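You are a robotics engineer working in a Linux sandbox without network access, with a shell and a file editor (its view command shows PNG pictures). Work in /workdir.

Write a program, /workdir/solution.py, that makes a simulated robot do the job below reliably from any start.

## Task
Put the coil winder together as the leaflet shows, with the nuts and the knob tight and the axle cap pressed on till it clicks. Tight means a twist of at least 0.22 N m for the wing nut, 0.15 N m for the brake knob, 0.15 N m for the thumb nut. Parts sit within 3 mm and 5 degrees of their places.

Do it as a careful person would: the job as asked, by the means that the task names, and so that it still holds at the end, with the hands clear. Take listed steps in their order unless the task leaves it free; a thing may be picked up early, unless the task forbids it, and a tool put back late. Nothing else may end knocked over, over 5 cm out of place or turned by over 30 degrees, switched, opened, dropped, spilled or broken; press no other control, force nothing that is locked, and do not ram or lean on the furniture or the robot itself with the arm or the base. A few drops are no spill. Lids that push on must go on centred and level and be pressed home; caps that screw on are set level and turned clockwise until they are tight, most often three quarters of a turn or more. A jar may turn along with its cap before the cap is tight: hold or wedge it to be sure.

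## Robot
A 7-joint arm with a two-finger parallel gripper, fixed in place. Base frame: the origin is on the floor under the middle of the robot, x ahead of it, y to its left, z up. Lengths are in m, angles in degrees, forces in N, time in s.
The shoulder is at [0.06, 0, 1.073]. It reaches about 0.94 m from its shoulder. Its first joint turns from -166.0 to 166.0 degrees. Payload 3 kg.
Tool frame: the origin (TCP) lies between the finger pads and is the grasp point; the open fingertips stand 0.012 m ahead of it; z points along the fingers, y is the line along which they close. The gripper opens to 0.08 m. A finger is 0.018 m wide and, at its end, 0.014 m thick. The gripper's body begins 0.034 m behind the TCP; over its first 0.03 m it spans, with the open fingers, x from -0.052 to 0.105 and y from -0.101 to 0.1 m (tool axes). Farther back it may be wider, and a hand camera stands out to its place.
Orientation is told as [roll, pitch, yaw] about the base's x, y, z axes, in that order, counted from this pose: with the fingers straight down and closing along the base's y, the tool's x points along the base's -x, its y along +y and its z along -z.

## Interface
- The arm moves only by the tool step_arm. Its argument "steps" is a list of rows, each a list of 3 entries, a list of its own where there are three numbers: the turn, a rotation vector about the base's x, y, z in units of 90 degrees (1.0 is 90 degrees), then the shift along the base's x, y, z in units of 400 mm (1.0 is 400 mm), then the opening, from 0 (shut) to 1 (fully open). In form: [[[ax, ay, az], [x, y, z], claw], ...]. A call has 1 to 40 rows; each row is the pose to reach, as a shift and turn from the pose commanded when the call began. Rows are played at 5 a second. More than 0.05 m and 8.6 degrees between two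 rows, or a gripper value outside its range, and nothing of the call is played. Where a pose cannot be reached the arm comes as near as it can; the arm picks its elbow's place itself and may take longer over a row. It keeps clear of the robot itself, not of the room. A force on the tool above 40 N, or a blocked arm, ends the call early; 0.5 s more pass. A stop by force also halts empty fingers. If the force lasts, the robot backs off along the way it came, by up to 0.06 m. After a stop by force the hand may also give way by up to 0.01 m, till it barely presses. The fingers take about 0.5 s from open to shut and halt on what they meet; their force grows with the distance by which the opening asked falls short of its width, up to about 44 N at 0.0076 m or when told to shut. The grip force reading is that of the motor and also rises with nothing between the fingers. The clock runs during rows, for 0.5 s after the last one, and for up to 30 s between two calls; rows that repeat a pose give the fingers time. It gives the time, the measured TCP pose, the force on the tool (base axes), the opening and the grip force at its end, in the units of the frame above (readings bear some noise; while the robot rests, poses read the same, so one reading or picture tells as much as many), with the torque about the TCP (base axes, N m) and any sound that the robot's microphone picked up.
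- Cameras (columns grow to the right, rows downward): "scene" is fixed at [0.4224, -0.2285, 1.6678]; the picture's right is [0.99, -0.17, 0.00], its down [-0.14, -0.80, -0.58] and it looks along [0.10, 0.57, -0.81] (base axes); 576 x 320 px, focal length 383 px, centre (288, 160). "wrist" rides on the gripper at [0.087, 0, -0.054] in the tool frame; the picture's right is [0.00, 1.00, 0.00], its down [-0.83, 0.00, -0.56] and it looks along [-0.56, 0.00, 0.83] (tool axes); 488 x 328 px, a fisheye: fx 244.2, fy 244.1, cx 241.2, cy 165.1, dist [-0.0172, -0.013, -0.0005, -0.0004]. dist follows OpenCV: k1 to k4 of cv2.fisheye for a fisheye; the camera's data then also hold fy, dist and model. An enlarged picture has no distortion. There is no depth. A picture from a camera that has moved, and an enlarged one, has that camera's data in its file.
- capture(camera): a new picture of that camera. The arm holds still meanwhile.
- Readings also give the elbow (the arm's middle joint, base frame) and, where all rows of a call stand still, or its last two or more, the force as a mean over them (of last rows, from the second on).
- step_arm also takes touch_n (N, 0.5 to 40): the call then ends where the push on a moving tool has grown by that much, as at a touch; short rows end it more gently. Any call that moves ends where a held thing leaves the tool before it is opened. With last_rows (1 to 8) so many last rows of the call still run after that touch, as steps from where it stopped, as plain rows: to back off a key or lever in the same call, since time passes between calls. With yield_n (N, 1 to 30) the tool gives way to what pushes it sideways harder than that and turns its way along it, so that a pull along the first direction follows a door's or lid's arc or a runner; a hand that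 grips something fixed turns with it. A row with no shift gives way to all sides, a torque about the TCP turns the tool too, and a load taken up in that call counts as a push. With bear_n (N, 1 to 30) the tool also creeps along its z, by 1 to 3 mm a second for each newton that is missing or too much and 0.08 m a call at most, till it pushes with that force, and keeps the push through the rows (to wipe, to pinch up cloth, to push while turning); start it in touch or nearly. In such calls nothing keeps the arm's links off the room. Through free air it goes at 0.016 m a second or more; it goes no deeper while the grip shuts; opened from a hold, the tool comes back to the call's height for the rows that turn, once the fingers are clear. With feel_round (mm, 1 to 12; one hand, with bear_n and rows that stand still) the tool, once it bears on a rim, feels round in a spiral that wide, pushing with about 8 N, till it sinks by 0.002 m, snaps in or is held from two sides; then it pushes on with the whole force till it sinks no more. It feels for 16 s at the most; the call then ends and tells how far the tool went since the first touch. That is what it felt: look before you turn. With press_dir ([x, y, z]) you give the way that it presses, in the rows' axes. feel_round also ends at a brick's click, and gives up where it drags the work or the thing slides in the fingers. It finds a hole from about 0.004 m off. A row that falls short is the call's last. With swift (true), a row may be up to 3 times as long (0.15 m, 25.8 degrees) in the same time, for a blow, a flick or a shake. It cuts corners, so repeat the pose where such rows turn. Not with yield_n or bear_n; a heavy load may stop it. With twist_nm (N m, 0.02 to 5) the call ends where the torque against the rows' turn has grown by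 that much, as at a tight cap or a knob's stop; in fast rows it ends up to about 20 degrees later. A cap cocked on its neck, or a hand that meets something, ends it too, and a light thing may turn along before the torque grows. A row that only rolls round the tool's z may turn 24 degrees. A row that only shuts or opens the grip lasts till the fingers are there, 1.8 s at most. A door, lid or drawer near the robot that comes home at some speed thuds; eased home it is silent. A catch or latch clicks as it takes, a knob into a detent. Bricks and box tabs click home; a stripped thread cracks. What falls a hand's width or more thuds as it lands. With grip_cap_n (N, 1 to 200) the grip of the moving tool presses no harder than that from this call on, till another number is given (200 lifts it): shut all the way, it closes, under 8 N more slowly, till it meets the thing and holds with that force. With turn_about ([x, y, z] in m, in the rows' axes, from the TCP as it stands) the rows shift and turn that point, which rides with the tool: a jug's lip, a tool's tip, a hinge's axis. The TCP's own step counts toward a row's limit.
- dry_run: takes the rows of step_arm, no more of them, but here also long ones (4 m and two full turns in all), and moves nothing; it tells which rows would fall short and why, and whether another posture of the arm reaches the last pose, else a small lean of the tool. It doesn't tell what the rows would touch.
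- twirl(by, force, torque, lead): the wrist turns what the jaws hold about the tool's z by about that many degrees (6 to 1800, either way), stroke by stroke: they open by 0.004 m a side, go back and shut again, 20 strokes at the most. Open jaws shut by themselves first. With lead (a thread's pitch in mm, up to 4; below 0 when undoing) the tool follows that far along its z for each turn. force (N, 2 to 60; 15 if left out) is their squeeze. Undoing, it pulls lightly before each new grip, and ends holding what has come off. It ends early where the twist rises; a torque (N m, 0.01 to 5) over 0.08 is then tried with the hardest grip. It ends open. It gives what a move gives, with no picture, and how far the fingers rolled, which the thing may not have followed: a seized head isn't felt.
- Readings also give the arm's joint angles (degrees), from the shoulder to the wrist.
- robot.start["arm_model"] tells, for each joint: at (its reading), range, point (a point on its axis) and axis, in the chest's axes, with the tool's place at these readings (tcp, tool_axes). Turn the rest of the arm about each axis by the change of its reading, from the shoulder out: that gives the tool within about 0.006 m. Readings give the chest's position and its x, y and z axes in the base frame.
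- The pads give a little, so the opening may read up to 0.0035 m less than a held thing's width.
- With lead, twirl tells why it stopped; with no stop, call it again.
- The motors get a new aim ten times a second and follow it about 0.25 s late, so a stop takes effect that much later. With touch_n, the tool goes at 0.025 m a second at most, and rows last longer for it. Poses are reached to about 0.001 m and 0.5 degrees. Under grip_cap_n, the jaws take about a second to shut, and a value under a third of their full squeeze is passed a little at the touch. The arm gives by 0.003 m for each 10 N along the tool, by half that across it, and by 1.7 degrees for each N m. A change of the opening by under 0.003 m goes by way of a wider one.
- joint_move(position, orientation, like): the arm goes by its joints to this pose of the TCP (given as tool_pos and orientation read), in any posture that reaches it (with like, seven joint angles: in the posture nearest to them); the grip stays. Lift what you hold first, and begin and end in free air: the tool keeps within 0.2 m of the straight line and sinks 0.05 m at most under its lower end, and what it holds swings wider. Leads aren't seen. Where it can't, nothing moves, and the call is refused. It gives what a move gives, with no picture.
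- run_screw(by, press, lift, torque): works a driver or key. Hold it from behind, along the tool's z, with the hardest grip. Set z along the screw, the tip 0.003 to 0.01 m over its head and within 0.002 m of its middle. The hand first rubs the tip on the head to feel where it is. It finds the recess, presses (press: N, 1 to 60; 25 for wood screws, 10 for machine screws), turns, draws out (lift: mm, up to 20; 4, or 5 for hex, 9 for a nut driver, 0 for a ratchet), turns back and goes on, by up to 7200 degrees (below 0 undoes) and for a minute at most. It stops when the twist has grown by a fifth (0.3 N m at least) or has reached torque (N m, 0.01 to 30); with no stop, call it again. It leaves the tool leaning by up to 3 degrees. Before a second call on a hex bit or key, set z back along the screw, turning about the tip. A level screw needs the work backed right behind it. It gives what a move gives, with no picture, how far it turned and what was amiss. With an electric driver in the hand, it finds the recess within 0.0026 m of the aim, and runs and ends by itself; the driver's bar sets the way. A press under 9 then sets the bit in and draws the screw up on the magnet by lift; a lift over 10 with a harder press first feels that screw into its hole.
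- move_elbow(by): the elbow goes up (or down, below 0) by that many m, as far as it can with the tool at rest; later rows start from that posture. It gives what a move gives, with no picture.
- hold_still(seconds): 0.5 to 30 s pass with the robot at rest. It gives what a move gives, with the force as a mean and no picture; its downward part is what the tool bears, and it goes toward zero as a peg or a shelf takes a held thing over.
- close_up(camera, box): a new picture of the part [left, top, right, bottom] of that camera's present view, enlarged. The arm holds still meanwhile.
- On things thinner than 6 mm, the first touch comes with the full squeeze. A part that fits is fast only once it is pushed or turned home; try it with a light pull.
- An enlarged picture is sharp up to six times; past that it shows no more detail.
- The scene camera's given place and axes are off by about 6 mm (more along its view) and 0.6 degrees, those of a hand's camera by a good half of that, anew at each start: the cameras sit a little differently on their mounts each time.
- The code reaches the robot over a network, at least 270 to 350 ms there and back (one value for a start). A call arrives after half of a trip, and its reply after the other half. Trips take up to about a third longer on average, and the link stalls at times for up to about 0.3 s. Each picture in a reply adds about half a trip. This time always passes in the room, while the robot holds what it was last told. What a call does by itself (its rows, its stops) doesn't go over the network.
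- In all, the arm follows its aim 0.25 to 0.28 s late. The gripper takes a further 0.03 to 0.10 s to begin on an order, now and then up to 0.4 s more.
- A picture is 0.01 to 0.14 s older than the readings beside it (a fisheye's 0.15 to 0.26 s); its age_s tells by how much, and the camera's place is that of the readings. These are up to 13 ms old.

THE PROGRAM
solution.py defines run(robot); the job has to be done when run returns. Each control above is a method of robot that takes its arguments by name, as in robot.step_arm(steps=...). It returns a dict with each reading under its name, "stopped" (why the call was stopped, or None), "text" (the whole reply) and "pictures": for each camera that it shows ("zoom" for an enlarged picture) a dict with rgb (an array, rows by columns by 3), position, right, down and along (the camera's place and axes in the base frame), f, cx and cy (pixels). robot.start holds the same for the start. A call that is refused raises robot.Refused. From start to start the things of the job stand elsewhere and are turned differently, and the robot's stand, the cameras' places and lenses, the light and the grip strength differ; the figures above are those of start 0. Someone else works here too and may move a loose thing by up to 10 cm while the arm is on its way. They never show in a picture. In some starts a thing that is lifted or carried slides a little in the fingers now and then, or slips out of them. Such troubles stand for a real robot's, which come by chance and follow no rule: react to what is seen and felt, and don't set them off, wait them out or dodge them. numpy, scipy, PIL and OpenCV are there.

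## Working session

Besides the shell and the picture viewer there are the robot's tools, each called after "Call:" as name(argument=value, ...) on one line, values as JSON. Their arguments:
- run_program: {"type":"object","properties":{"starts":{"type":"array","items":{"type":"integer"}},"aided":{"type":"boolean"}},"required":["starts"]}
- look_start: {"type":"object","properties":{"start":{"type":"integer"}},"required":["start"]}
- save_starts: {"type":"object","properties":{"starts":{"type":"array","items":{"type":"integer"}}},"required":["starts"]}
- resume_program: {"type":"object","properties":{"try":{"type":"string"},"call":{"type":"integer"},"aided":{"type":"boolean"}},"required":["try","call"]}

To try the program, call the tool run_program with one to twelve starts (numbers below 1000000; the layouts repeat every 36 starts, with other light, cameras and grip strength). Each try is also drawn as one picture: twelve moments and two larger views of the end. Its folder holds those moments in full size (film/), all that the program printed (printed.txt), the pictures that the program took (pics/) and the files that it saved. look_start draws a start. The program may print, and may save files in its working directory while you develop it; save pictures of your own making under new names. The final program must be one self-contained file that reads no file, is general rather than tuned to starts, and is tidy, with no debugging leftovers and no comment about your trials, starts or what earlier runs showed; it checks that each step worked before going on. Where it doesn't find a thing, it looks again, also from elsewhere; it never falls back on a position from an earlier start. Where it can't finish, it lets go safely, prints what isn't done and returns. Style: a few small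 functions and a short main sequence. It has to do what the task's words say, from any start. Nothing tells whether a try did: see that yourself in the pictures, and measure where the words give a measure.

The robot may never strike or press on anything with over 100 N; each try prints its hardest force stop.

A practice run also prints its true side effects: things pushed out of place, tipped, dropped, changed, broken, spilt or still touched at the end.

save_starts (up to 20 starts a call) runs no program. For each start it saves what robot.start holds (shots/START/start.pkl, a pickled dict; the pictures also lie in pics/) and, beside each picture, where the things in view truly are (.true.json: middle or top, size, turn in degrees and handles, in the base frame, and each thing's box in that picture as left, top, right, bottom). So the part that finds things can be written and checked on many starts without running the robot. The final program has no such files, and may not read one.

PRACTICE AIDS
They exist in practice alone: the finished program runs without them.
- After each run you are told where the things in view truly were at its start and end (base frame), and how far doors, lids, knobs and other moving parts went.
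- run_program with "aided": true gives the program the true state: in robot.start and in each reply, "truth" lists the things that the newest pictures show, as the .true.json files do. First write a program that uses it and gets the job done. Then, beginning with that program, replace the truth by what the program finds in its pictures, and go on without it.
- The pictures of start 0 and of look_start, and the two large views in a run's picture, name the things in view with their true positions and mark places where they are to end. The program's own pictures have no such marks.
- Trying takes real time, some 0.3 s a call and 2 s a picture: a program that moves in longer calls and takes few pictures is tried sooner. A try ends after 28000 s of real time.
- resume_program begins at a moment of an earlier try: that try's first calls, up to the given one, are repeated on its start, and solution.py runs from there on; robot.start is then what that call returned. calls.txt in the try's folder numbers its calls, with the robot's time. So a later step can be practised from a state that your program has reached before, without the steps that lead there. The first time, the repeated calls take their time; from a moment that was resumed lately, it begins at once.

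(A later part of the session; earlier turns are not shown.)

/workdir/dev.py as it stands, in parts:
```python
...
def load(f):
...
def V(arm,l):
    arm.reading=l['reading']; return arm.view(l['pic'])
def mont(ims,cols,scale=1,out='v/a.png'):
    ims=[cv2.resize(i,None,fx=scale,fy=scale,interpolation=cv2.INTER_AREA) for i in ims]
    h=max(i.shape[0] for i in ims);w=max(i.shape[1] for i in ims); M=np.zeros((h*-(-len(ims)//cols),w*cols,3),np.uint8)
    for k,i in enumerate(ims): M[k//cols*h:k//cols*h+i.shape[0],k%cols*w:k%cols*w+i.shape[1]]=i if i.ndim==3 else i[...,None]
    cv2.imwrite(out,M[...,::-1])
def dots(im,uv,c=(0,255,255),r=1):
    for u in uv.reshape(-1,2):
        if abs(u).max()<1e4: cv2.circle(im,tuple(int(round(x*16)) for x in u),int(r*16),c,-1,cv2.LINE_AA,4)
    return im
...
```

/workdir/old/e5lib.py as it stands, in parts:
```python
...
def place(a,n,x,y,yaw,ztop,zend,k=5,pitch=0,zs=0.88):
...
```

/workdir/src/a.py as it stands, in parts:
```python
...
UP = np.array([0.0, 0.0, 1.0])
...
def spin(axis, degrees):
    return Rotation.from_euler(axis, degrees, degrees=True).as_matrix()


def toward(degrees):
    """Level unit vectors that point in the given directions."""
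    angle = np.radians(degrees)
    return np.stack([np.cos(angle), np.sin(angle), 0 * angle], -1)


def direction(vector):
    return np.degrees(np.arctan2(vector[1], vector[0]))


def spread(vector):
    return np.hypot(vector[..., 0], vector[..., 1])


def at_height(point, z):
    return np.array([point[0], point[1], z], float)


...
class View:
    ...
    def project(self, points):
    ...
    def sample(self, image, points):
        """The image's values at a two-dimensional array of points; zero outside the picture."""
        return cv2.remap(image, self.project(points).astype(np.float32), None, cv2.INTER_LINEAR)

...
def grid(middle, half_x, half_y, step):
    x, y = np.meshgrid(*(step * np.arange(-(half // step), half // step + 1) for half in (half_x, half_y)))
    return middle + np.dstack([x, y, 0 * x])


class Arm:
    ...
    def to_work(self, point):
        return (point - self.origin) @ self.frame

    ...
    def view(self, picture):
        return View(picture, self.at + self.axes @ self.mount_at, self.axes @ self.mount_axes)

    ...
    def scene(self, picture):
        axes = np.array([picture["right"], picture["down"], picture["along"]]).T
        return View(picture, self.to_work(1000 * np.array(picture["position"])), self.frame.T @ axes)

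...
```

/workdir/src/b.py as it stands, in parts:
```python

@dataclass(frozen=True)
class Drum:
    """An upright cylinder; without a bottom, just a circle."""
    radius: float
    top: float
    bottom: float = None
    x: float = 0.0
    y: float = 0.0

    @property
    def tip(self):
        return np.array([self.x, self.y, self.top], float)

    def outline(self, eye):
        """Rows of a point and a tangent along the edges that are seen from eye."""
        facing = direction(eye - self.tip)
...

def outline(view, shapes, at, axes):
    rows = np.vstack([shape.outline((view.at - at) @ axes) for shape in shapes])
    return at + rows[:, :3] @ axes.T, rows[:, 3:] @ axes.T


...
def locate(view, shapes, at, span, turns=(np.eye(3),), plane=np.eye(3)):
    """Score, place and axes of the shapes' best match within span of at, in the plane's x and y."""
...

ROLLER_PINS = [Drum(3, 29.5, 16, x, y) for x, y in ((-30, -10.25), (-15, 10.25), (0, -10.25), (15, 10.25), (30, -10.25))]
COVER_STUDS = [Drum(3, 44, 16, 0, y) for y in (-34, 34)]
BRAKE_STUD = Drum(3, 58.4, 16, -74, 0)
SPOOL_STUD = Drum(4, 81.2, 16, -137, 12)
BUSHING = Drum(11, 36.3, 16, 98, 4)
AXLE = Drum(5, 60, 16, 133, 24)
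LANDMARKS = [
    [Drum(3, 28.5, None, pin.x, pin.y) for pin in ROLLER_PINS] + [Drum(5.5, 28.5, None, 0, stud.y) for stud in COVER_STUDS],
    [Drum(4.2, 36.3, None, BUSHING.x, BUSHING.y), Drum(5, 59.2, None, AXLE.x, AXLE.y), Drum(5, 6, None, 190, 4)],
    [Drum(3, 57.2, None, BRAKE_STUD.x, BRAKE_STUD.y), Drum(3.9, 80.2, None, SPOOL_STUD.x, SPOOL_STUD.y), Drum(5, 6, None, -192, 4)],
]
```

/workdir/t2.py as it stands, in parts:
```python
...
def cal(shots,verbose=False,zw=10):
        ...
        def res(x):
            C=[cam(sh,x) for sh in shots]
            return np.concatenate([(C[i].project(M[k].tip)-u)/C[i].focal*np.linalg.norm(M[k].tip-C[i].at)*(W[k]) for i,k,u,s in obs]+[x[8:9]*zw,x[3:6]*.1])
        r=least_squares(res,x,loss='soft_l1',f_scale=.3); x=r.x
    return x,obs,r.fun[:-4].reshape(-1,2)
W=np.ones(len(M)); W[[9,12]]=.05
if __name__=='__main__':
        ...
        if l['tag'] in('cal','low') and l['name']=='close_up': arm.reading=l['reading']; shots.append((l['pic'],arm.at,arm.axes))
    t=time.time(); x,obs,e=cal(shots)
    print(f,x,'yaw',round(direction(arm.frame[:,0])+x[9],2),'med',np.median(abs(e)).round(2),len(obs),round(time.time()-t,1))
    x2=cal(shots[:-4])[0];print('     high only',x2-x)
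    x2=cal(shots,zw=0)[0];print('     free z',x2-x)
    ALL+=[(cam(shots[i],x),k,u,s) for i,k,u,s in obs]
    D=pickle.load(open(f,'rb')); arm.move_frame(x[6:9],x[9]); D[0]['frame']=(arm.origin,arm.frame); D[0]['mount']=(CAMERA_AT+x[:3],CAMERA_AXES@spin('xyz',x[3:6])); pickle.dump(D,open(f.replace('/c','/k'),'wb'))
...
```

```bash
cd /workdir; python3 - <<'E'
s=open('t2.py').read()
s=s.replace("x[3:6]*.1])","x[3:5]*.1,(x[9:]-Y0)*30])").replace("t=time.time(); x,obs","Y0=direction(arm.frame[:,0]);Y0=round(Y0/45)*45-Y0;t=time.time(); x,obs").replace("W[[9,12]]=.05","W[[5,6,9,10,11,12]]=.02")
s=s.replace("    x2=cal(shots,zw=0)[0];print('     free z',x2-x)\n","")
open('t2.py','w').write(s)
E
python3 t2.py | cut -c1-130
cat >> src/b.py <<'E'
E
python3 - <<'E'
exec(open('dev.py').read())
ims=[]
for s,n,z,w in ((10,'wing nut',10,28),(5,'wing nut',10,28),(13,'winding mandrel',28,35),(19,'winding mandrel',28,35),(2,'roller cover',8,55),(1,'roller cover',8,55),(19,'steel spring',10,16),(4,'wire spool',25,50)):
    arm,L=load(f'data/k{s}.pkl'); l=[l for l in L if l['tag']==n and 'pic' in l][0]; v=V(arm,l)
    t=[t for t in l['r']['truth'] if t['name']==n][0]; P=at_height(arm.to_work(1000*np.array(t['centre'])),z); print(t)
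    d=direction(P-v.at); 
    if 'cover' in n: G=P+grid(0,w,w,w/220)@spin('z',t['yaw']-direction(arm.frame[:,0])).T
    else:
        e=toward(t['yaw']-direction(arm.frame[:,0])) if 'wing' in n else toward(d-90)
        G=P+grid(0,w,w,w/220)@np.array([e,-UP,UP])
    im=v.sample(v.rgb,G).copy()
    for k in range(-50,51,10):
        q=int(round(220+k*220/w))
        if 0<=q<im.shape[0]: im[q,::5]=im[::5,q]=(0,255,255)
    ims.append(im)
mont(ims,4)
E
```

```text
data/c1.pkl [ 3.14  1.68 -2.42  0.27  0.05 -0.09 16.86 16.6   0.    1.  ] yaw -45.0 med 0.02 85 2.5
     high only [ 0.19 -0.21  0.14 -0.04  0.02  0.05  0.02 -0.05  0.   -0.  ]
data/c10.pkl [-1.87  1.49  4.45  0.15  0.44  0.56 -6.69  8.64 -0.    1.  ] yaw -135.0 med 0.03 81 2.0
     high only [-0.02  0.02 -0.24  0.02 -0.   -0.02  0.02  0.03  0.   -0.  ]
data/c11.pkl [  0.77   3.9    0.23   0.23   0.02   0.13   6.8  -10.01   0.     0.  ] yaw -90.0 med 0.03 84 1.9
     high only [ 0.05 -0.09 -0.06 -0.    0.    0.04  0.09 -0.05 -0.   -0.  ]
data/c13.pkl [-2.42  1.74 -2.97 -0.25 -0.11  0.22 21.   -0.06  0.   -0.  ] yaw -90.0 med 0.02 85 1.9
     high only [-0.1  -0.11 -0.    0.02  0.01  0.04 -0.01 -0.08 -0.   -0.  ]
data/c15.pkl [-2.61  2.82  6.87 -0.25  0.13  0.14  4.51  1.21  0.   -1.  ] yaw -45.0 med 0.04 80 2.0
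     high only [-0.24 -0.1  -0.25  0.06  0.01  0.04  0.04 -0.07 -0.    0.  ]
data/c19.pkl [  0.34   1.96  -1.61   0.15  -0.08  -0.21   9.8  -10.7    0.     1.  ] yaw -45.0 med 0.04 81 1.6
     high only [-0.02 -0.53 -0.04  0.01  0.09  0.06 -0.01 -0.05 -0.   -0.  ]
data/c2.pkl [-2.21 -1.7  -0.51  0.   -0.33 -0.11 -0.17 -9.14 -0.   -1.  ] yaw -45.0 med 0.04 82 1.9
     high only [-0.07 -0.02 -0.27  0.03 -0.01  0.02  0.09  0.08  0.   -0.  ]
data/c4.pkl [  2.99  -0.34  -3.63   0.07   0.39   0.25  18.81 -10.     0.    -0.  ] yaw -90.0 med 0.03 84 1.8
     high only [-0.07  0.06 -0.05  0.01 -0.   -0.02 -0.03  0.01 -0.    0.  ]
data/c5.pkl [-1.58 -2.45  6.29  0.34 -0.4   0.18 21.66 -1.13  0.   -1.  ] yaw -45.0 med 0.04 83 2.0
     high only [-0.35  0.03 -0.27  0.09 -0.01 -0.   -0.02 -0.07 -0.    0.  ]
data/c9.pkl [-0.79 -0.31 -2.17  0.23  0.5  -0.14 15.1   0.03 -0.   -1.  ] yaw -45.0 med 0.03 83 1.9
     high only [-0.12 -0.23 -0.15  0.03  0.03  0.05  0.04 -0.11 -0.   -0.  ]
0 [-30.   -10.25  28.5 ] [ 0.02 -0.04 -0.01] 91 score [0.44 0.57] err [0.08 0.23 0.71]
1 [-15.    10.25  28.5 ] [0.01 0.06 0.01] 90 score [0.45 0.58] err [0.09 0.22 0.36]
2 [  0.   -10.25  28.5 ] [ 0.01 -0.05  0.03] 90 score [0.43 0.55] err [0.08 0.25 0.46]
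3 [15.   10.25 28.5 ] [0.   0.07 0.03] 90 score [0.49 0.58] err [0.08 0.24 0.4 ]
4 [ 30.   -10.25  28.5 ] [ 0.01 -0.05  0.03] 87 score [0.44 0.59] err [0.08 0.22 0.39]
5 [  0.  -34.   28.5] [0.29 0.   0.58] 90 score [0.33 0.39] err [0.29 0.63 1.03]
6 [ 0.  34.  28.5] [ 0.05 -0.01  0.07] 90 score [0.29 0.36] err [0.28 0.76 1.3 ]
7 [98.   4.  36.3] [-0.13 -0.02  0.03] 32 score [0.76 0.8 ] err [0.1  0.22 0.4 ]
8 [133.   24.   59.2] [ 0.03  0.02 -0.05] 32 score [0.44 0.61] err [0.09 0.21 0.42]
9 [190.   4.   6.] [ 1.46  0.39 -2.82] 25 score [0.17 0.2 ] err [0.57 2.33 4.66]
10 [-74.    0.   57.2] [-0.1   0.02 -0.88] 51 score [0.21 0.31] err [0.3  1.03 2.1 ]
11 [-137.    12.    80.2] [ 0.2  -0.06  0.06] 30 score [0.24 0.32] err [0.26 1.29 1.89]
12 [-192.    4.    6.] [-3.   -0.07 -2.69] 30 score [0.15 0.19] err [0.47 1.61 3.84]
{'name': 'wing nut', 'centre': [0.511, 0.021, 0.75], 'size': [0.042, 0.018, 0.02], 'yaw': -65.0, 'tilt': 0, 'foot_top_z': [0.74, 0.76]}
{'name': 'wing nut', 'centre': [0.136, 0.536, 0.75], 'size': [0.042, 0.018, 0.02], 'yaw': 85.0, 'tilt': 0, 'foot_top_z': [0.74, 0.76]}
{'name': 'winding mandrel', 'centre': [0.9, 0.286, 0.81], 'size': [0.021, 0.021, 0.124], 'yaw': -71.0, 'tilt': 0, 'foot_top_z': [0.748, 0.872]}
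{'name': 'winding mandrel', 'centre': [0.288, 0.751, 0.81], 'size': [0.021, 0.021, 0.124], 'yaw': -28.0, 'tilt': 0, 'foot_top_z': [0.748, 0.872]}
{'name': 'roller cover', 'centre': [0.636, 0.329, 0.744], 'size': [0.059, 0.086, 0.008], 'yaw': -126.0, 'tilt': 0, 'foot_top_z': [0.74, 0.748]}
{'name': 'roller cover', 'centre': [0.664, 0.141, 0.744], 'size': [0.059, 0.086, 0.008], 'yaw': 96.0, 'tilt': 0, 'foot_top_z': [0.74, 0.748]}
{'name': 'steel spring', 'centre': [0.429, 0.238, 0.75], 'size': [0.012, 0.012, 0.02], 'yaw': -11.0, 'tilt': 0, 'foot_top_z': [0.74, 0.76]}
{'name': 'wire spool', 'centre': [0.408, 0.043, 0.765], 'size': [0.058, 0.058, 0.05], 'yaw': 149.0, 'tilt': 0, 'foot_top_z': [0.74, 0.79]}
```

View /workdir/v/a.png

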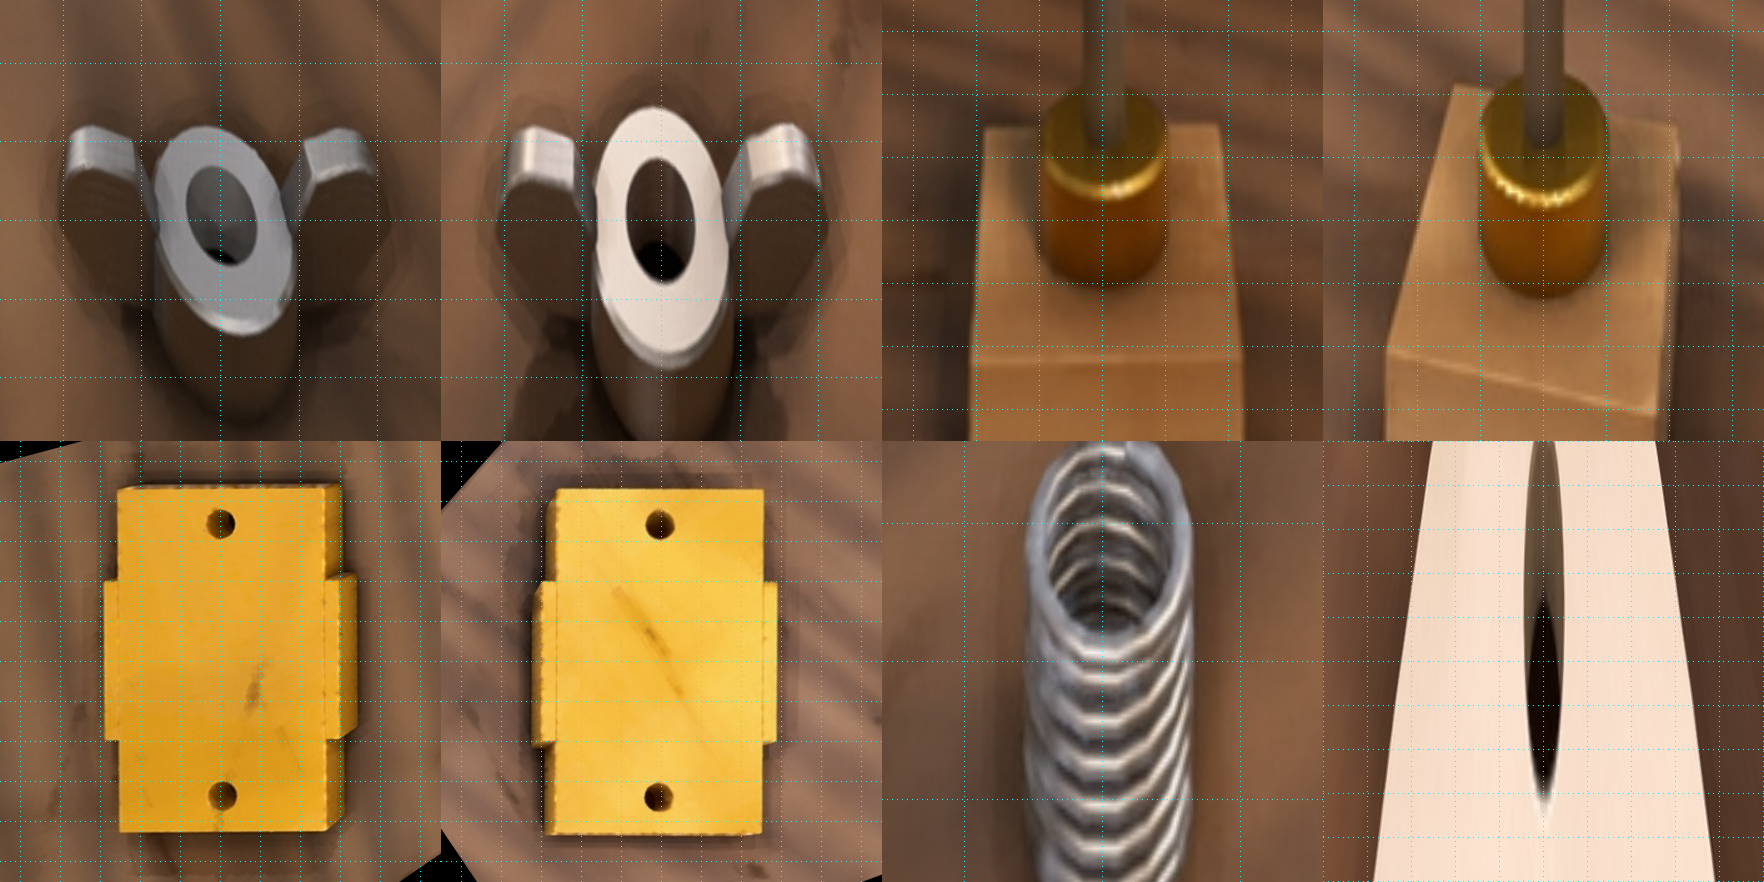

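```bash
cd /workdir; python3 - <<'E'
s=open('src/b.py').read()
s=s.replace('''def outline(view, shapes''','''@dataclass(frozen=True)
class Line:
    """Straight edges through the given corners."""
    corners: tuple

    def outline(self, eye):
        corners, rows = np.array(self.corners, float), []
        for start, edge in zip(corners, np.diff(corners, axis=0)):
            length = np.linalg.norm(edge)
            count = int(1.5 * np.sqrt(length))
            rows += [np.r_[start + edge * (i + 0.5) / count, edge / length] for i in range(count)]
        return np.array(rows)


def outline(view, shapes''')
s+='''

@dataclass(frozen=True, eq=False)
class Kind:
    """A sort of part. Its origin is the middle of its foot."""
    name: str
    count: int
    body: Drum
    marks: tuple
    colour: str
    period: int = 0


def hole(radius, z, y=0.0):
    return Drum(radius, z, None, 0, y)


COVER_EDGE = ((26, 43), (26, 20), (29.5, 20), (29.5, -20), (26, -20), (26, -43), (-26, -43))
WING_EDGE = ((11.5, 18), (17, 20), (21, 15))
ROLLER = Kind("grooved roller", 5, Drum(11, 12, 0), (hole(3.4, 12),), "steel")
COVER = Kind("roller cover", 1, Drum(20, 8, 0), (*(Line([(s * x, s * y, 8) for x, y in COVER_EDGE]) for s in (-1, 1)),
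             hole(3.5, 8, -34), hole(3.5, 8, 34)), "yellow", 180)
THUMB_NUT = Kind("thumb nut", 2, Drum(11.2, 8.6, 0), (hole(3.3, 9),), "brass")
FELT = Kind("felt pad", 2, Drum(14, 8, 0), (hole(3.5, 8),), "red")
SPRING = Kind("steel spring", 1, Drum(6, 19.3, 0.7), (hole(4.5, 19.3), *(Drum(5.3, 19.5, z) for z in (7, 13))), "steel")
KNOB = Kind("brake knob", 1, Drum(13.8, 11.6, 0), (hole(3.3, 12),), "black")
CORK = Kind("cork disc", 1, Drum(24, 8, 0), (hole(4.5, 8),), "cork")
SPOOL = Kind("wire spool", 1, Drum(29, 50, 0), (hole(4.5, 50),), "cream")
WING_NUT = Kind("wing nut", 1, Drum(9, 9.6, 0), (hole(4.25, 10), *(Line([(s * x, y, z) for x, z in WING_EDGE])
                for s in (-1, 1) for y in (-2, 2) for _ in range(2))), "steel", 180)
WHEEL = Kind("hand wheel", 1, Drum(29, 13, 0), (hole(5.4, 14), hole(25, 14), Drum(5, 41, 14, 20)), "blue", 360)
CAP = Kind("axle cap", 1, Drum(9, 13, 0), (), "cream")
MANDREL = Kind("winding mandrel", 1, Drum(10.2, 31.6, 18), (Drum(3, 123.4, 32), Drum(3, 123.4, 32)), "brass")
KINDS = (ROLLER, COVER, THUMB_NUT, FELT, SPRING, KNOB, CORK, SPOOL, WING_NUT, WHEEL, CAP, MANDREL)
'''
open('src/b.py','w').write(s)
E
cat > t3.py <<'E'
exec(open('dev.py').read())
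K={k.name:k for k in KINDS}
def shapes(k): return k.marks if k is COVER else (k.body,*k.marks)
out={k.name:[] for k in KINDS}; out['table']=[]; out['green']=[]
ims=[]
for f in sorted(glob.glob('data/k*.pkl')):
    arm,L=load(f)
    for l in L:
        if l['name']!='close_up' or l['tag'] in('cal','low'): continue
        v=V(arm,l); lg=np.log(v.rgb.astype(np.float32)+10)
        m=(lg[...,0]-lg[...,1]>.15)&(lg[...,1]-lg[...,2]>.05); tb=np.median(lg[m],0)
        out['table'].append([0,0,0,0,0,tb[0]-tb[1],tb[2]-tb[1],tb[1],0,0,0])
        for t in l['r']['truth']:
            k=K.get(t['name'])
            if not k: continue
            P=at_height(arm.to_work(1000*np.array(t['centre'])),8 if k is MANDREL else 0); yaw=t['yaw']-direction(arm.frame[:,0])
            if np.abs(v.project(P+k.body.tip)-244).max()>200: continue
            s,at,ax=locate(v,shapes(k),P,4,[spin('z',yaw+d) for d in (range(-6,7) if k.period else [0])])
            c=np.median(v.sample(lg,(at+k.body.tip+(.88 if k is SPRING else .68)*k.body.radius*toward(np.arange(0,360,15.)))[None])[0],0)
            e=(at-P)@spin('z',direction(P-v.at))
            out[k.name].append([l['tag']=='survey',s,e[0],e[1],(direction(ax[:,0])-yaw+90)%180-90,c[0]-c[1],c[2]-c[1],c[1],c[0]-c[1]-tb[0]+tb[1],c[2]-c[1]-tb[2]+tb[1],c[1]-tb[1]])
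for n,o in out.items():
    if not o: continue
    o=np.array(o); print(n,len(o))
    for sv in (1,0):
        q=o[o[:,0]==sv]
        if len(q) and n!='table': print('    score',np.percentile(q[:,1],[0,10,50]),'err mean',q[:,2:5].mean(0),'sd',q[:,2:5].std(0),'max',abs(q[:,2:5]).max(0))
    print('    col',*[np.percentile(o[:,i],[1,50,99]) for i in (5,6,7,8,9,10)])
E
python3 t3.py
```

```text
grooved roller 143
    score [0.51 0.55 0.61] err mean [-0.17  0.03 -0.  ] sd [0.69 0.76 0.  ] max [2.69 2.66 0.  ]
    score [0.44 0.49 0.54] err mean [-0.2  -0.05 -0.  ] sd [0.37 0.32 0.  ] max [1.2  0.78 0.  ]
    col [-0.02  0.06  0.14] [-0.16 -0.02  0.06] [4.59 5.09 5.52] [-0.34 -0.25 -0.19] [0.17 0.25 0.34] [0.13 0.46 0.86]
roller cover 28
    score [0.52 0.7  0.75] err mean [-0.15  0.13  0.  ] sd [0.79 0.52 0.33] max [2.12 1.16 1.  ]
    score [0.62 0.63 0.7 ] err mean [-0.13 -0.13  0.  ] sd [0.34 0.35 0.  ] max [0.76 0.59 0.  ]
    col [0.06 0.3  0.34] [-1.27 -0.91 -0.68] [4.92 5.24 5.52] [-0.25 -0.03  0.04] [-0.99 -0.61 -0.42] [0.45 0.57 0.68]
thumb nut 37
    score [0.51 0.53 0.56] err mean [0.01 0.08 0.  ] sd [0.77 1.04 0.  ] max [2.16 2.61 0.  ]
    score [0.41 0.41 0.45] err mean [-0.16 -0.08  0.  ] sd [0.34 0.28 0.  ] max [0.62 0.59 0.  ]
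    col [0.17 0.27 0.39] [-1.18 -0.96 -0.74] [4.28 4.88 5.39] [-0.13 -0.03  0.04] [-0.87 -0.69 -0.47] [-0.23  0.25  0.68]
felt pad 53
    score [0.56 0.57 0.62] err mean [-0.05  0.21  0.  ] sd [0.6  0.82 0.  ] max [1.75 1.79 0.  ]
    score [0.47 0.49 0.56] err mean [-0.25  0.05  0.  ] sd [0.34 0.25 0.  ] max [0.9  0.58 0.  ]
    col [0.61 0.98 1.05] [-0.29 -0.2  -0.08] [4.14 4.45 4.92] [0.34 0.66 0.71] [0.05 0.08 0.14] [-0.29 -0.15  0.02]
steel spring 28
    score [0.32 0.34 0.36] err mean [ 0.79  0.2  -0.  ] sd [0.88 0.95 0.  ] max [2.2  1.63 0.  ]
    score [0.23 0.32 0.38] err mean [ 0.22 -0.09 -0.  ] sd [0.79 0.53 0.  ] max [1.7  1.17 0.  ]
    col [0.03 0.11 0.22] [-0.19 -0.07  0.03] [4.45 4.87 5.28] [-0.31 -0.22 -0.11] [0.1  0.2  0.31] [-0.13  0.23  0.57]
brake knob 28
    score [0.34 0.44 0.49] err mean [ 0.29 -0.01 -0.  ] sd [0.63 0.57 0.  ] max [1.47 1.25 0.  ]
    score [0.35 0.35 0.39] err mean [ 0.15 -0.14  0.  ] sd [0.44 0.25 0.  ] max [0.86 0.64 0.  ]
    col [0.01 0.06 0.11] [-0.09 -0.02  0.04] [3.93 4.24 4.68] [-0.29 -0.27 -0.19] [0.18 0.25 0.29] [-0.58 -0.35 -0.08]
cork disc 27
    score [0.57 0.58 0.64] err mean [0.32 0.03 0.  ] sd [0.71 0.61 0.  ] max [1.64 1.16 0.  ]
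    score [0.4  0.42 0.5 ] err mean [-0.44 -0.16  0.  ] sd [0.31 0.32 0.  ] max [0.8  0.72 0.  ]
    col [0.14 0.3  0.38] [-0.51 -0.46 -0.35] [4.67 5.16 5.44] [-0.17 -0.    0.06] [-0.21 -0.17 -0.13] [0.29 0.49 0.56]
wire spool 25
    score [0.59 0.62 0.65] err mean [ 0.3  -0.33 -0.  ] sd [0.75 0.54 0.  ] max [1.97 1.48 0.  ]
    score [0.46 0.58 0.61] err mean [ 0.15 -0.25 -0.  ] sd [0.39 0.29 0.  ] max [0.72 0.74 0.  ]
    col [0.   0.06 0.13] [-0.18 -0.09 -0.01] [5.26 5.45 5.57] [-0.29 -0.24 -0.21] [0.14 0.17 0.25] [0.74 0.88 0.97]
wing nut 28
    score [0.45 0.49 0.54] err mean [0.46 0.17 0.  ] sd [0.48 0.86 0.49] max [1.46 2.11 1.  ]
    score [0.39 0.42 0.46] err mean [0.64 0.19 0.45] sd [0.42 0.39 1.08] max [1.21 0.98 2.  ]
    col [-0.02  0.04  0.11] [-0.09 -0.01  0.07] [4.88 5.1  5.55] [-0.33 -0.27 -0.22] [0.2  0.27 0.32] [0.21 0.5  0.86]
hand wheel 25
    score [0.37 0.4  0.48] err mean [ 0.81 -0.01 -0.2 ] sd [0.73 0.75 1.42] max [2.15 1.27 5.  ]
    score [0.33 0.34 0.37] err mean [ 0.96 -0.09 -0.3 ] sd [0.5  0.38 1.19] max [1.77 0.78 3.  ]
    col [-0.45 -0.34 -0.11] [0.29 0.42 0.54] [4.37 4.78 5.04] [-0.73 -0.64 -0.43] [0.54 0.7  0.76] [-0.03  0.14  0.33]
winding mandrel 24
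    score [0.33 0.34 0.44] err mean [ 0.24 -0.01  0.  ] sd [0.56 0.69 0.  ] max [1.86 1.59 0.  ]
    score [0.38 0.4  0.45] err mean [1.27 0.07 0.  ] sd [0.32 0.31 0.  ] max [1.77 0.67 0.  ]
    col [0.25 0.33 0.37] [-1.19 -1.   -0.82] [4.07 4.48 4.97] [-0.05  0.01  0.05] [-0.89 -0.74 -0.63] [-0.34 -0.12  0.3 ]
table 312
    col [0.26 0.32 0.4 ] [-0.38 -0.27 -0.18] [4.26 4.61 4.93] [0. 0. 0.] [0. 0. 0.] [0. 0. 0.]
```

```bash
cd /workdir; cat > t4.py <<'E'
exec(open('dev.py').read())
K={k.name:k for k in KINDS}
def shapes(k): return k.marks if k is COVER else (k.body,*k.marks)
D={k:[] for k in KINDS}
for f in sorted(glob.glob('data/k*.pkl')):
    arm,L=load(f)
    for l in L:
        if l['name']!='close_up' or l['tag'] not in K: continue
        v=V(arm,l)
        for t in l['r']['truth']:
            k=K.get(t['name'])
            if not k: continue
            P=at_height(arm.to_work(1000*np.array(t['centre'])),8 if k is MANDREL else 0); yaw=t['yaw']-direction(arm.frame[:,0])
            if np.abs(v.project(P+k.body.tip)-244).max()>160: continue
            D[k].append((v,P,spin('z',yaw)))
for k in KINDS:
    if k is COVER or not D[k]: continue
    S=D[k][:20]
    for d in shapes(k):
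        if not isinstance(d,Drum): continue
        best=[]
        for r in d.radius+np.arange(-1.2,1.21,.2):
            o=[locate(v,[Drum(r,d.top,None,d.x,d.y)],P,1.8,[A]) for v,P,A in S]
            dz=[((a[1]-P)@toward(direction(P-v.at)))*(v.at[2]-P[2]-d.top)/spread(P-v.at) for a,(v,P,A) in zip(o,S) if spread(P-v.at)>.35*v.at[2]]
            best.append((round(np.mean([a[0] for a in o]),2),round(r,1),round(d.top+np.median(dz),1)))
        print(k.name,(d.radius,d.top),np.array(max(best)),np.array([b[0] for b in best]))
    for v,P,A in S: v.fields={}
E
python3 t4.py
```

```text
grooved roller (11, 12) [ 0.73 11.   11.5 ] [0.3  0.33 0.39 0.52 0.58 0.72 0.73 0.52 0.42 0.39 0.37 0.39 0.38]
grooved roller (3.4, 12) [ 0.81  3.2  12.1 ] [0.41 0.41 0.43 0.5  0.68 0.81 0.54 0.35 0.28 0.24 0.2  0.18 0.17]
thumb nut (11.2, 8.6) [ 0.62 10.2   8.9 ] [0.43 0.62 0.45 0.42 0.52 0.47 0.42 0.36 0.34 0.33 0.32 0.33 0.34]
thumb nut (3.3, 9) [0.84 3.3  8.8 ] [0.34 0.33 0.34 0.33 0.38 0.53 0.84 0.57 0.35 0.27 0.23 0.2  0.18]
felt pad (14, 8) [ 0.64 14.    7.4 ] [0.27 0.29 0.36 0.45 0.47 0.63 0.64 0.43 0.37 0.35 0.35 0.35 0.36]
felt pad (3.5, 8) [0.82 3.3  8.1 ] [0.37 0.39 0.42 0.45 0.58 0.82 0.58 0.35 0.28 0.24 0.21 0.19 0.17]
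steel spring (6, 19.3) [ 0.57  6.   19.3 ] [0.48 0.45 0.5  0.52 0.48 0.52 0.57 0.49 0.41 0.36 0.33 0.32 0.3 ]
steel spring (4.5, 19.3) [ 0.52  5.3  19.7 ] [0.36 0.36 0.38 0.4  0.46 0.47 0.48 0.5  0.45 0.48 0.52 0.51 0.49]
steel spring (5.3, 19.5) [ 0.56  5.9  19.4 ] [0.46 0.46 0.48 0.5  0.45 0.48 0.52 0.51 0.49 0.56 0.54 0.44 0.39]
steel spring (5.3, 19.5) [ 0.56  5.9  19.4 ] [0.46 0.46 0.48 0.5  0.45 0.48 0.52 0.51 0.49 0.56 0.54 0.44 0.39]
brake knob (13.8, 11.6) [ 0.42 13.4  11.5 ] [0.38 0.39 0.37 0.37 0.42 0.4  0.34 0.29 0.26 0.26 0.24 0.22 0.24]
brake knob (3.3, 12) [ 0.82  3.3  12.3 ] [0.37 0.4  0.44 0.46 0.48 0.6  0.82 0.54 0.34 0.28 0.23 0.21 0.2 ]
cork disc (24, 8) [ 0.73 23.8   7.2 ] [0.29 0.32 0.41 0.51 0.52 0.73 0.59 0.43 0.37 0.37 0.36 0.36 0.37]
cork disc (4.5, 8) [0.74 4.5  7.9 ] [0.36 0.36 0.37 0.4  0.48 0.72 0.74 0.44 0.32 0.27 0.23 0.21 0.19]
wire spool (29, 50) [ 0.76 29.   50.  ] [0.24 0.27 0.29 0.32 0.38 0.56 0.76 0.53 0.39 0.36 0.36 0.34 0.33]
wire spool (4.5, 50) [ 0.76  4.5  50.  ] [0.33 0.34 0.38 0.42 0.5  0.73 0.76 0.43 0.32 0.27 0.23 0.21 0.19]
wing nut (9, 9.6) [ 0.64  9.   10.7 ] [0.31 0.35 0.39 0.49 0.52 0.56 0.64 0.47 0.36 0.33 0.3  0.29 0.27]
wing nut (4.25, 10) [ 0.8  4.2 11.5] [0.34 0.35 0.37 0.39 0.43 0.54 0.8  0.72 0.41 0.32 0.28 0.25 0.23]
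hand wheel (29, 13) [ 0.48 29.   13.3 ] [0.34 0.34 0.36 0.35 0.34 0.41 0.48 0.36 0.3  0.29 0.28 0.28 0.27]
hand wheel (5.4, 14) [ 0.73  5.2  16.4 ] [0.34 0.35 0.36 0.39 0.5  0.73 0.65 0.39 0.31 0.26 0.23 0.21 0.2 ]
hand wheel (25, 14) [ 0.74 25.2  15.5 ] [0.26 0.28 0.29 0.32 0.4  0.51 0.58 0.74 0.59 0.46 0.42 0.38 0.38]
hand wheel (5, 41) [ 0.47  4.8  42.8 ] [0.31 0.34 0.36 0.42 0.47 0.47 0.44 0.35 0.29 0.26 0.24 0.22 0.21]
winding mandrel (10.2, 31.6) [ 0.47 10.6  33.3 ] [0.31 0.33 0.36 0.38 0.38 0.4  0.45 0.47 0.47 0.42 0.35 0.28 0.23]
winding mandrel (3, 123.4) [  0.55   3.4  123.4 ] [0.32 0.34 0.37 0.39 0.38 0.38 0.45 0.52 0.55 0.5  0.43 0.37 0.32]
winding mandrel (3, 123.4) [  0.55   3.4  123.4 ] [0.32 0.34 0.37 0.39 0.38 0.38 0.45 0.52 0.55 0.5  0.43 0.37 0.32]
```

```bash
cd /workdir; python3 - <<'E'
s=open('src/b.py').read()
s=s[:s.index('ROLLER_PINS =')]
s+='''ROLLER_PINS = [Drum(3, 29.5, 16, x, y) for x, y in ((-30, -10.25), (-15, 10.25), (0, -10.25), (15, 10.25), (30, -10.25))]
COVER_STUDS = [Drum(3, 44, 16, 0, y) for y in (-34, 34)]
BRAKE_STUD = Drum(3, 58.4, 16, -74, 0)
SPOOL_STUD = Drum(4, 81.2, 16, -137, 12)
BUSHING = Drum(11, 36.3, 16, 98, 4)
AXLE = Drum(5, 60, 16, 133, 24)
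PIN_TIPS = [Drum(3, 28.5, None, pin.x, pin.y) for pin in ROLLER_PINS]
STUD_SHOULDERS = [Drum(5.5, 28.5, None, stud.x, stud.y) for stud in COVER_STUDS]
LANDMARKS = [*PIN_TIPS, replace(BUSHING, radius=4.2, bottom=None), replace(AXLE, top=59.2, bottom=None)]


@dataclass(frozen=True, eq=False)
class Kind:
    """A sort of part. Its origin is the middle of its foot."""
    name: str
    colour: str
    body: Drum
    marks: tuple
    period: int = 0
    stands_at: float = 0.0

    @property
    def shapes(self):
        return self.marks if self is COVER else (self.body, *self.marks)


@dataclass(eq=False)
class Part:
    kind: Kind
    at: np.ndarray
    axes: np.ndarray
    score: float = 0.0
    evidence: float = 0.0

    @property
    def face(self):
        return self.at + self.axes @ self.kind.body.tip


def ring(radius, z, y=0.0):
    return Drum(radius, z, None, 0, y)


COVER_EDGE = ((26, 43), (26, 20), (29.5, 20), (29.5, -20), (26, -20), (26, -43), (-26, -43))
COVER_MARKS = (*(Line([(s * x, s * y, 8) for x, y in COVER_EDGE]) for s in (-1, 1)), ring(3.5, 8, -34), ring(3.5, 8, 34))
WINGS = tuple(Line([(11.5 * s, y, 18), (17 * s, y, 20), (21 * s, y, 15)]) for s in (-1, 1) for y in (-2, 2))
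ROLLER = Kind("grooved roller", "grey", Drum(11, 11.6, 0), (ring(3.25, 12),))
COVER = Kind("roller cover", "yellow", Drum(29.5, 8, 0), COVER_MARKS, 180)
THUMB_NUT = Kind("thumb nut", "yellow", Drum(11, 8.2, 0), (ring(3.3, 9), ring(10.2, 9)))
FELT = Kind("felt pad", "red", Drum(14, 7.6, 0), (ring(3.3, 8),))
SPRING = Kind("steel spring", "grey", Drum(6, 19.3, 0.7), (ring(5.2, 19.7), Drum(6, 19.3, 10)))
KNOB = Kind("brake knob", "grey", Drum(13.8, 11.3, 0), (ring(3.3, 12),))
CORK = Kind("cork disc", "tan", Drum(23.9, 7.6, 0), (ring(4.45, 8),))
SPOOL = Kind("wire spool", "white", Drum(29, 50, 0), (ring(4.45, 50),))
WING_NUT = Kind("wing nut", "grey", Drum(9, 10.5, 0), (ring(4.25, 11.1), *WINGS, *WINGS), 180)
WHEEL = Kind("hand wheel", "blue", Drum(29, 13.3, 0), (ring(5.25, 16), ring(25.2, 15.5), Drum(4.9, 42.5, 16, 20)), 360)
CAP = Kind("axle cap", "white", Drum(9, 13, 0), ())
MANDREL = Kind("winding mandrel", "yellow", Drum(10.6, 33.3, 18), (Drum(3.4, 123.4, 34),) * 2, stands_at=8)
KINDS = (ROLLER, COVER, THUMB_NUT, FELT, SPRING, KNOB, CORK, SPOOL, WING_NUT, WHEEL, CAP, MANDREL)


def colours(view):
    """Masks of the kit's colours, judged against the wood of the table."""
    red, green, blue = np.moveaxis(np.log(cv2.GaussianBlur(view.rgb.astype(np.float32), (0, 0), 0.8) + 10), 2, 0)
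    tones = np.array([red - green, blue - green, green])
    wood = (tones[0] > 0.17) & (tones[0] < 0.5) & (tones[1] > -0.5) & (tones[1] < -0.05)
    if wood.any():
        tones -= np.median(tones[:, wood], 1)[:, None, None]
    warm, cool, light = tones
    grey = (cool - warm > 0.27) & (warm > -0.42) & (cool < 0.45)
    masks = dict(grey=grey, white=grey & (light > 0.45), yellow=cool < -0.32, red=warm > 0.25, blue=cool > 0.45,
                 tan=(cool > -0.32) & (cool < -0.07) & (light > 0.15),
                 wood=(np.hypot(warm, cool) < 0.16) & (np.abs(light) < 0.8))
    return {name: mask.astype(np.float32) for name, mask in masks.items()}


def spots(view, mask, kind, middle, span):
    """Places around middle where the mask has a patch as large as the kind's top."""
    step, radius = 2, kind.body.radius
    places = grid(at_height(middle, kind.stands_at), span + radius, span + radius, step)
    distance = spread(grid(0, radius + 10, radius + 10, step))
    inside, around = distance < radius, (distance > radius + 4) & (distance < radius + 10)
    kernel = (inside / inside.sum() - 0.8 * around / around.sum()).astype(np.float32)
    fit = cv2.filter2D(view.sample(mask, places + kind.body.tip), -1, kernel)
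    fit = cv2.GaussianBlur(fit, (0, 0), radius / 4 / step)
    peaks = (fit > 0.22) & (fit == cv2.dilate(fit, inside.astype(np.uint8)))
    return places[peaks][np.argsort(-fit[peaks])]


def fit_part(view, kind, at, span):
    """The best match of an upright part of that kind near the place."""
    yaws = np.arange(0, kind.period or 1, 10 if kind is WHEEL else 5)
    score, at, axes = locate(view, kind.shapes, at, span, [spin("z", yaw) for yaw in yaws])
    if kind.period:
        score, at, axes = locate(view, kind.shapes, at, 1, [axes @ spin("z", yaw) for yaw in np.arange(-5, 5.1, 0.5)])
    return Part(kind, at, axes, score, (score - 0.2) * len(outline(view, kind.shapes, at, axes)[0]))


def detect(view, middle, span, hidden):
    """The parts that the picture shows around middle."""
    masks, guesses, parts = colours(view), [], []
    for kind in KINDS:
        places = [at for at in spots(view, masks[kind.colour], kind, middle, span) if not hidden(view, at)]
        guesses += [fit_part(view, kind, at, 12 if kind in (COVER, MANDREL) else 7) for at in places[:10]]
    for guess in sorted(guesses, key=lambda part: -part.evidence):
        pixel = np.linalg.norm(guess.face - view.at) / view.focal
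        apart = [np.linalg.norm(view.project(guess.face) - view.project(part.face)) * pixel
                 > 0.8 * (guess.kind.body.radius + part.kind.body.radius) for part in parts]
        if guess.score > 0.25 and all(apart):
            parts.append(guess)
    return parts


def best_rectangle(mask, places, size, yaws):
    """Fill, middle and yaw of the rectangle that best fits the mask, which is sampled at the places."""
    step, best = places[0, 1, 0] - places[0, 0, 0], (-np.inf, None, None)
    for yaw in yaws:
        beyond = (np.abs(grid(0, 260, 260, step) @ spin("z", yaw))[..., :2] - np.array(size) / 2).max(2)
        kernel = ((beyond < 0) * 1.5 - (beyond < 25) * 0.5) / (beyond < 0).sum()
        fill = cv2.filter2D(mask, -1, kernel.astype(np.float32), borderType=cv2.BORDER_CONSTANT)
        if fill.max() > best[0]:
            best = (fill.max(), at_height(places.reshape(-1, 3)[fill.argmax()], 0), yaw)
    return best


def find_leaflet(view):
    """Middle and yaw of the line on which the leaflet stands."""
    places = grid(np.array([0.0, 170, 0]), 450, 140, 3)
    paper = view.sample(1 - colours(view)["wood"], places)
    paper[(np.abs(places[..., 0]) < 210) & (places[..., 1] < 82)] = 0
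    fill, middle, yaw = best_rectangle(paper, places, (430, 60), range(-20, 21))
    return fill, middle - 30 * toward(yaw + 90), yaw
'''
open('src/b.py','w').write(s)
E
cat > t5.py <<'E'
exec(open('dev.py').read())
ims=[];im2=[]
for f in sorted(glob.glob('data/k*.pkl')):
    arm,L=load(f); v=V(arm,[l for l in L if l['name']=='capture'][0]); s,c,yaw=find_leaflet(v); print(f,s,c,yaw)
    W,H,D,B=210,266,112,190
    def wire(*P): P=np.array(P,float); return c+np.vstack([np.linspace(a,b,20) for a,b in zip(P,P[1:])])@spin('z',yaw).T
    w=wire((W,B,0),(W,D,H),(W,0,0),(-W,0,0),(-W,D,H),(W,D,H),(-W,D,H),(-W,B,0))
    ims.append(dots(v.rgb.copy(),v.project(w))[::-1,::-1]); v=arm.scene(L[0]['r']['pictures']['scene']); im2.append(dots(v.rgb.copy(),v.project(w))[:,:488])
mont(ims[:8]+im2[:8],4,.9)
E
python3 t5.py
```

```text
data/k1.pkl 0.7303467 [ 29.61 137.11   0.  ] 5
data/k10.pkl 0.7294864 [-40.82 167.29   0.  ] 8
data/k11.pkl 0.72179073 [-59.72 179.55   0.  ] -11
data/k13.pkl 0.7277383 [-26.21 188.46   0.  ] -10
data/k15.pkl 0.7246268 [ 15.52 173.     0.  ] 1
data/k19.pkl 0.7320532 [ 32.21 164.46   0.  ] 10
data/k2.pkl 0.72552687 [  5.48 248.     0.  ] -1
data/k4.pkl 0.7324297 [-76.57 173.04   0.  ] -3
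data/k5.pkl 0.7263056 [-95.48 248.     0.  ] 1
data/k9.pkl 0.7268393 [ 18.52 143.     0.  ] 1
```

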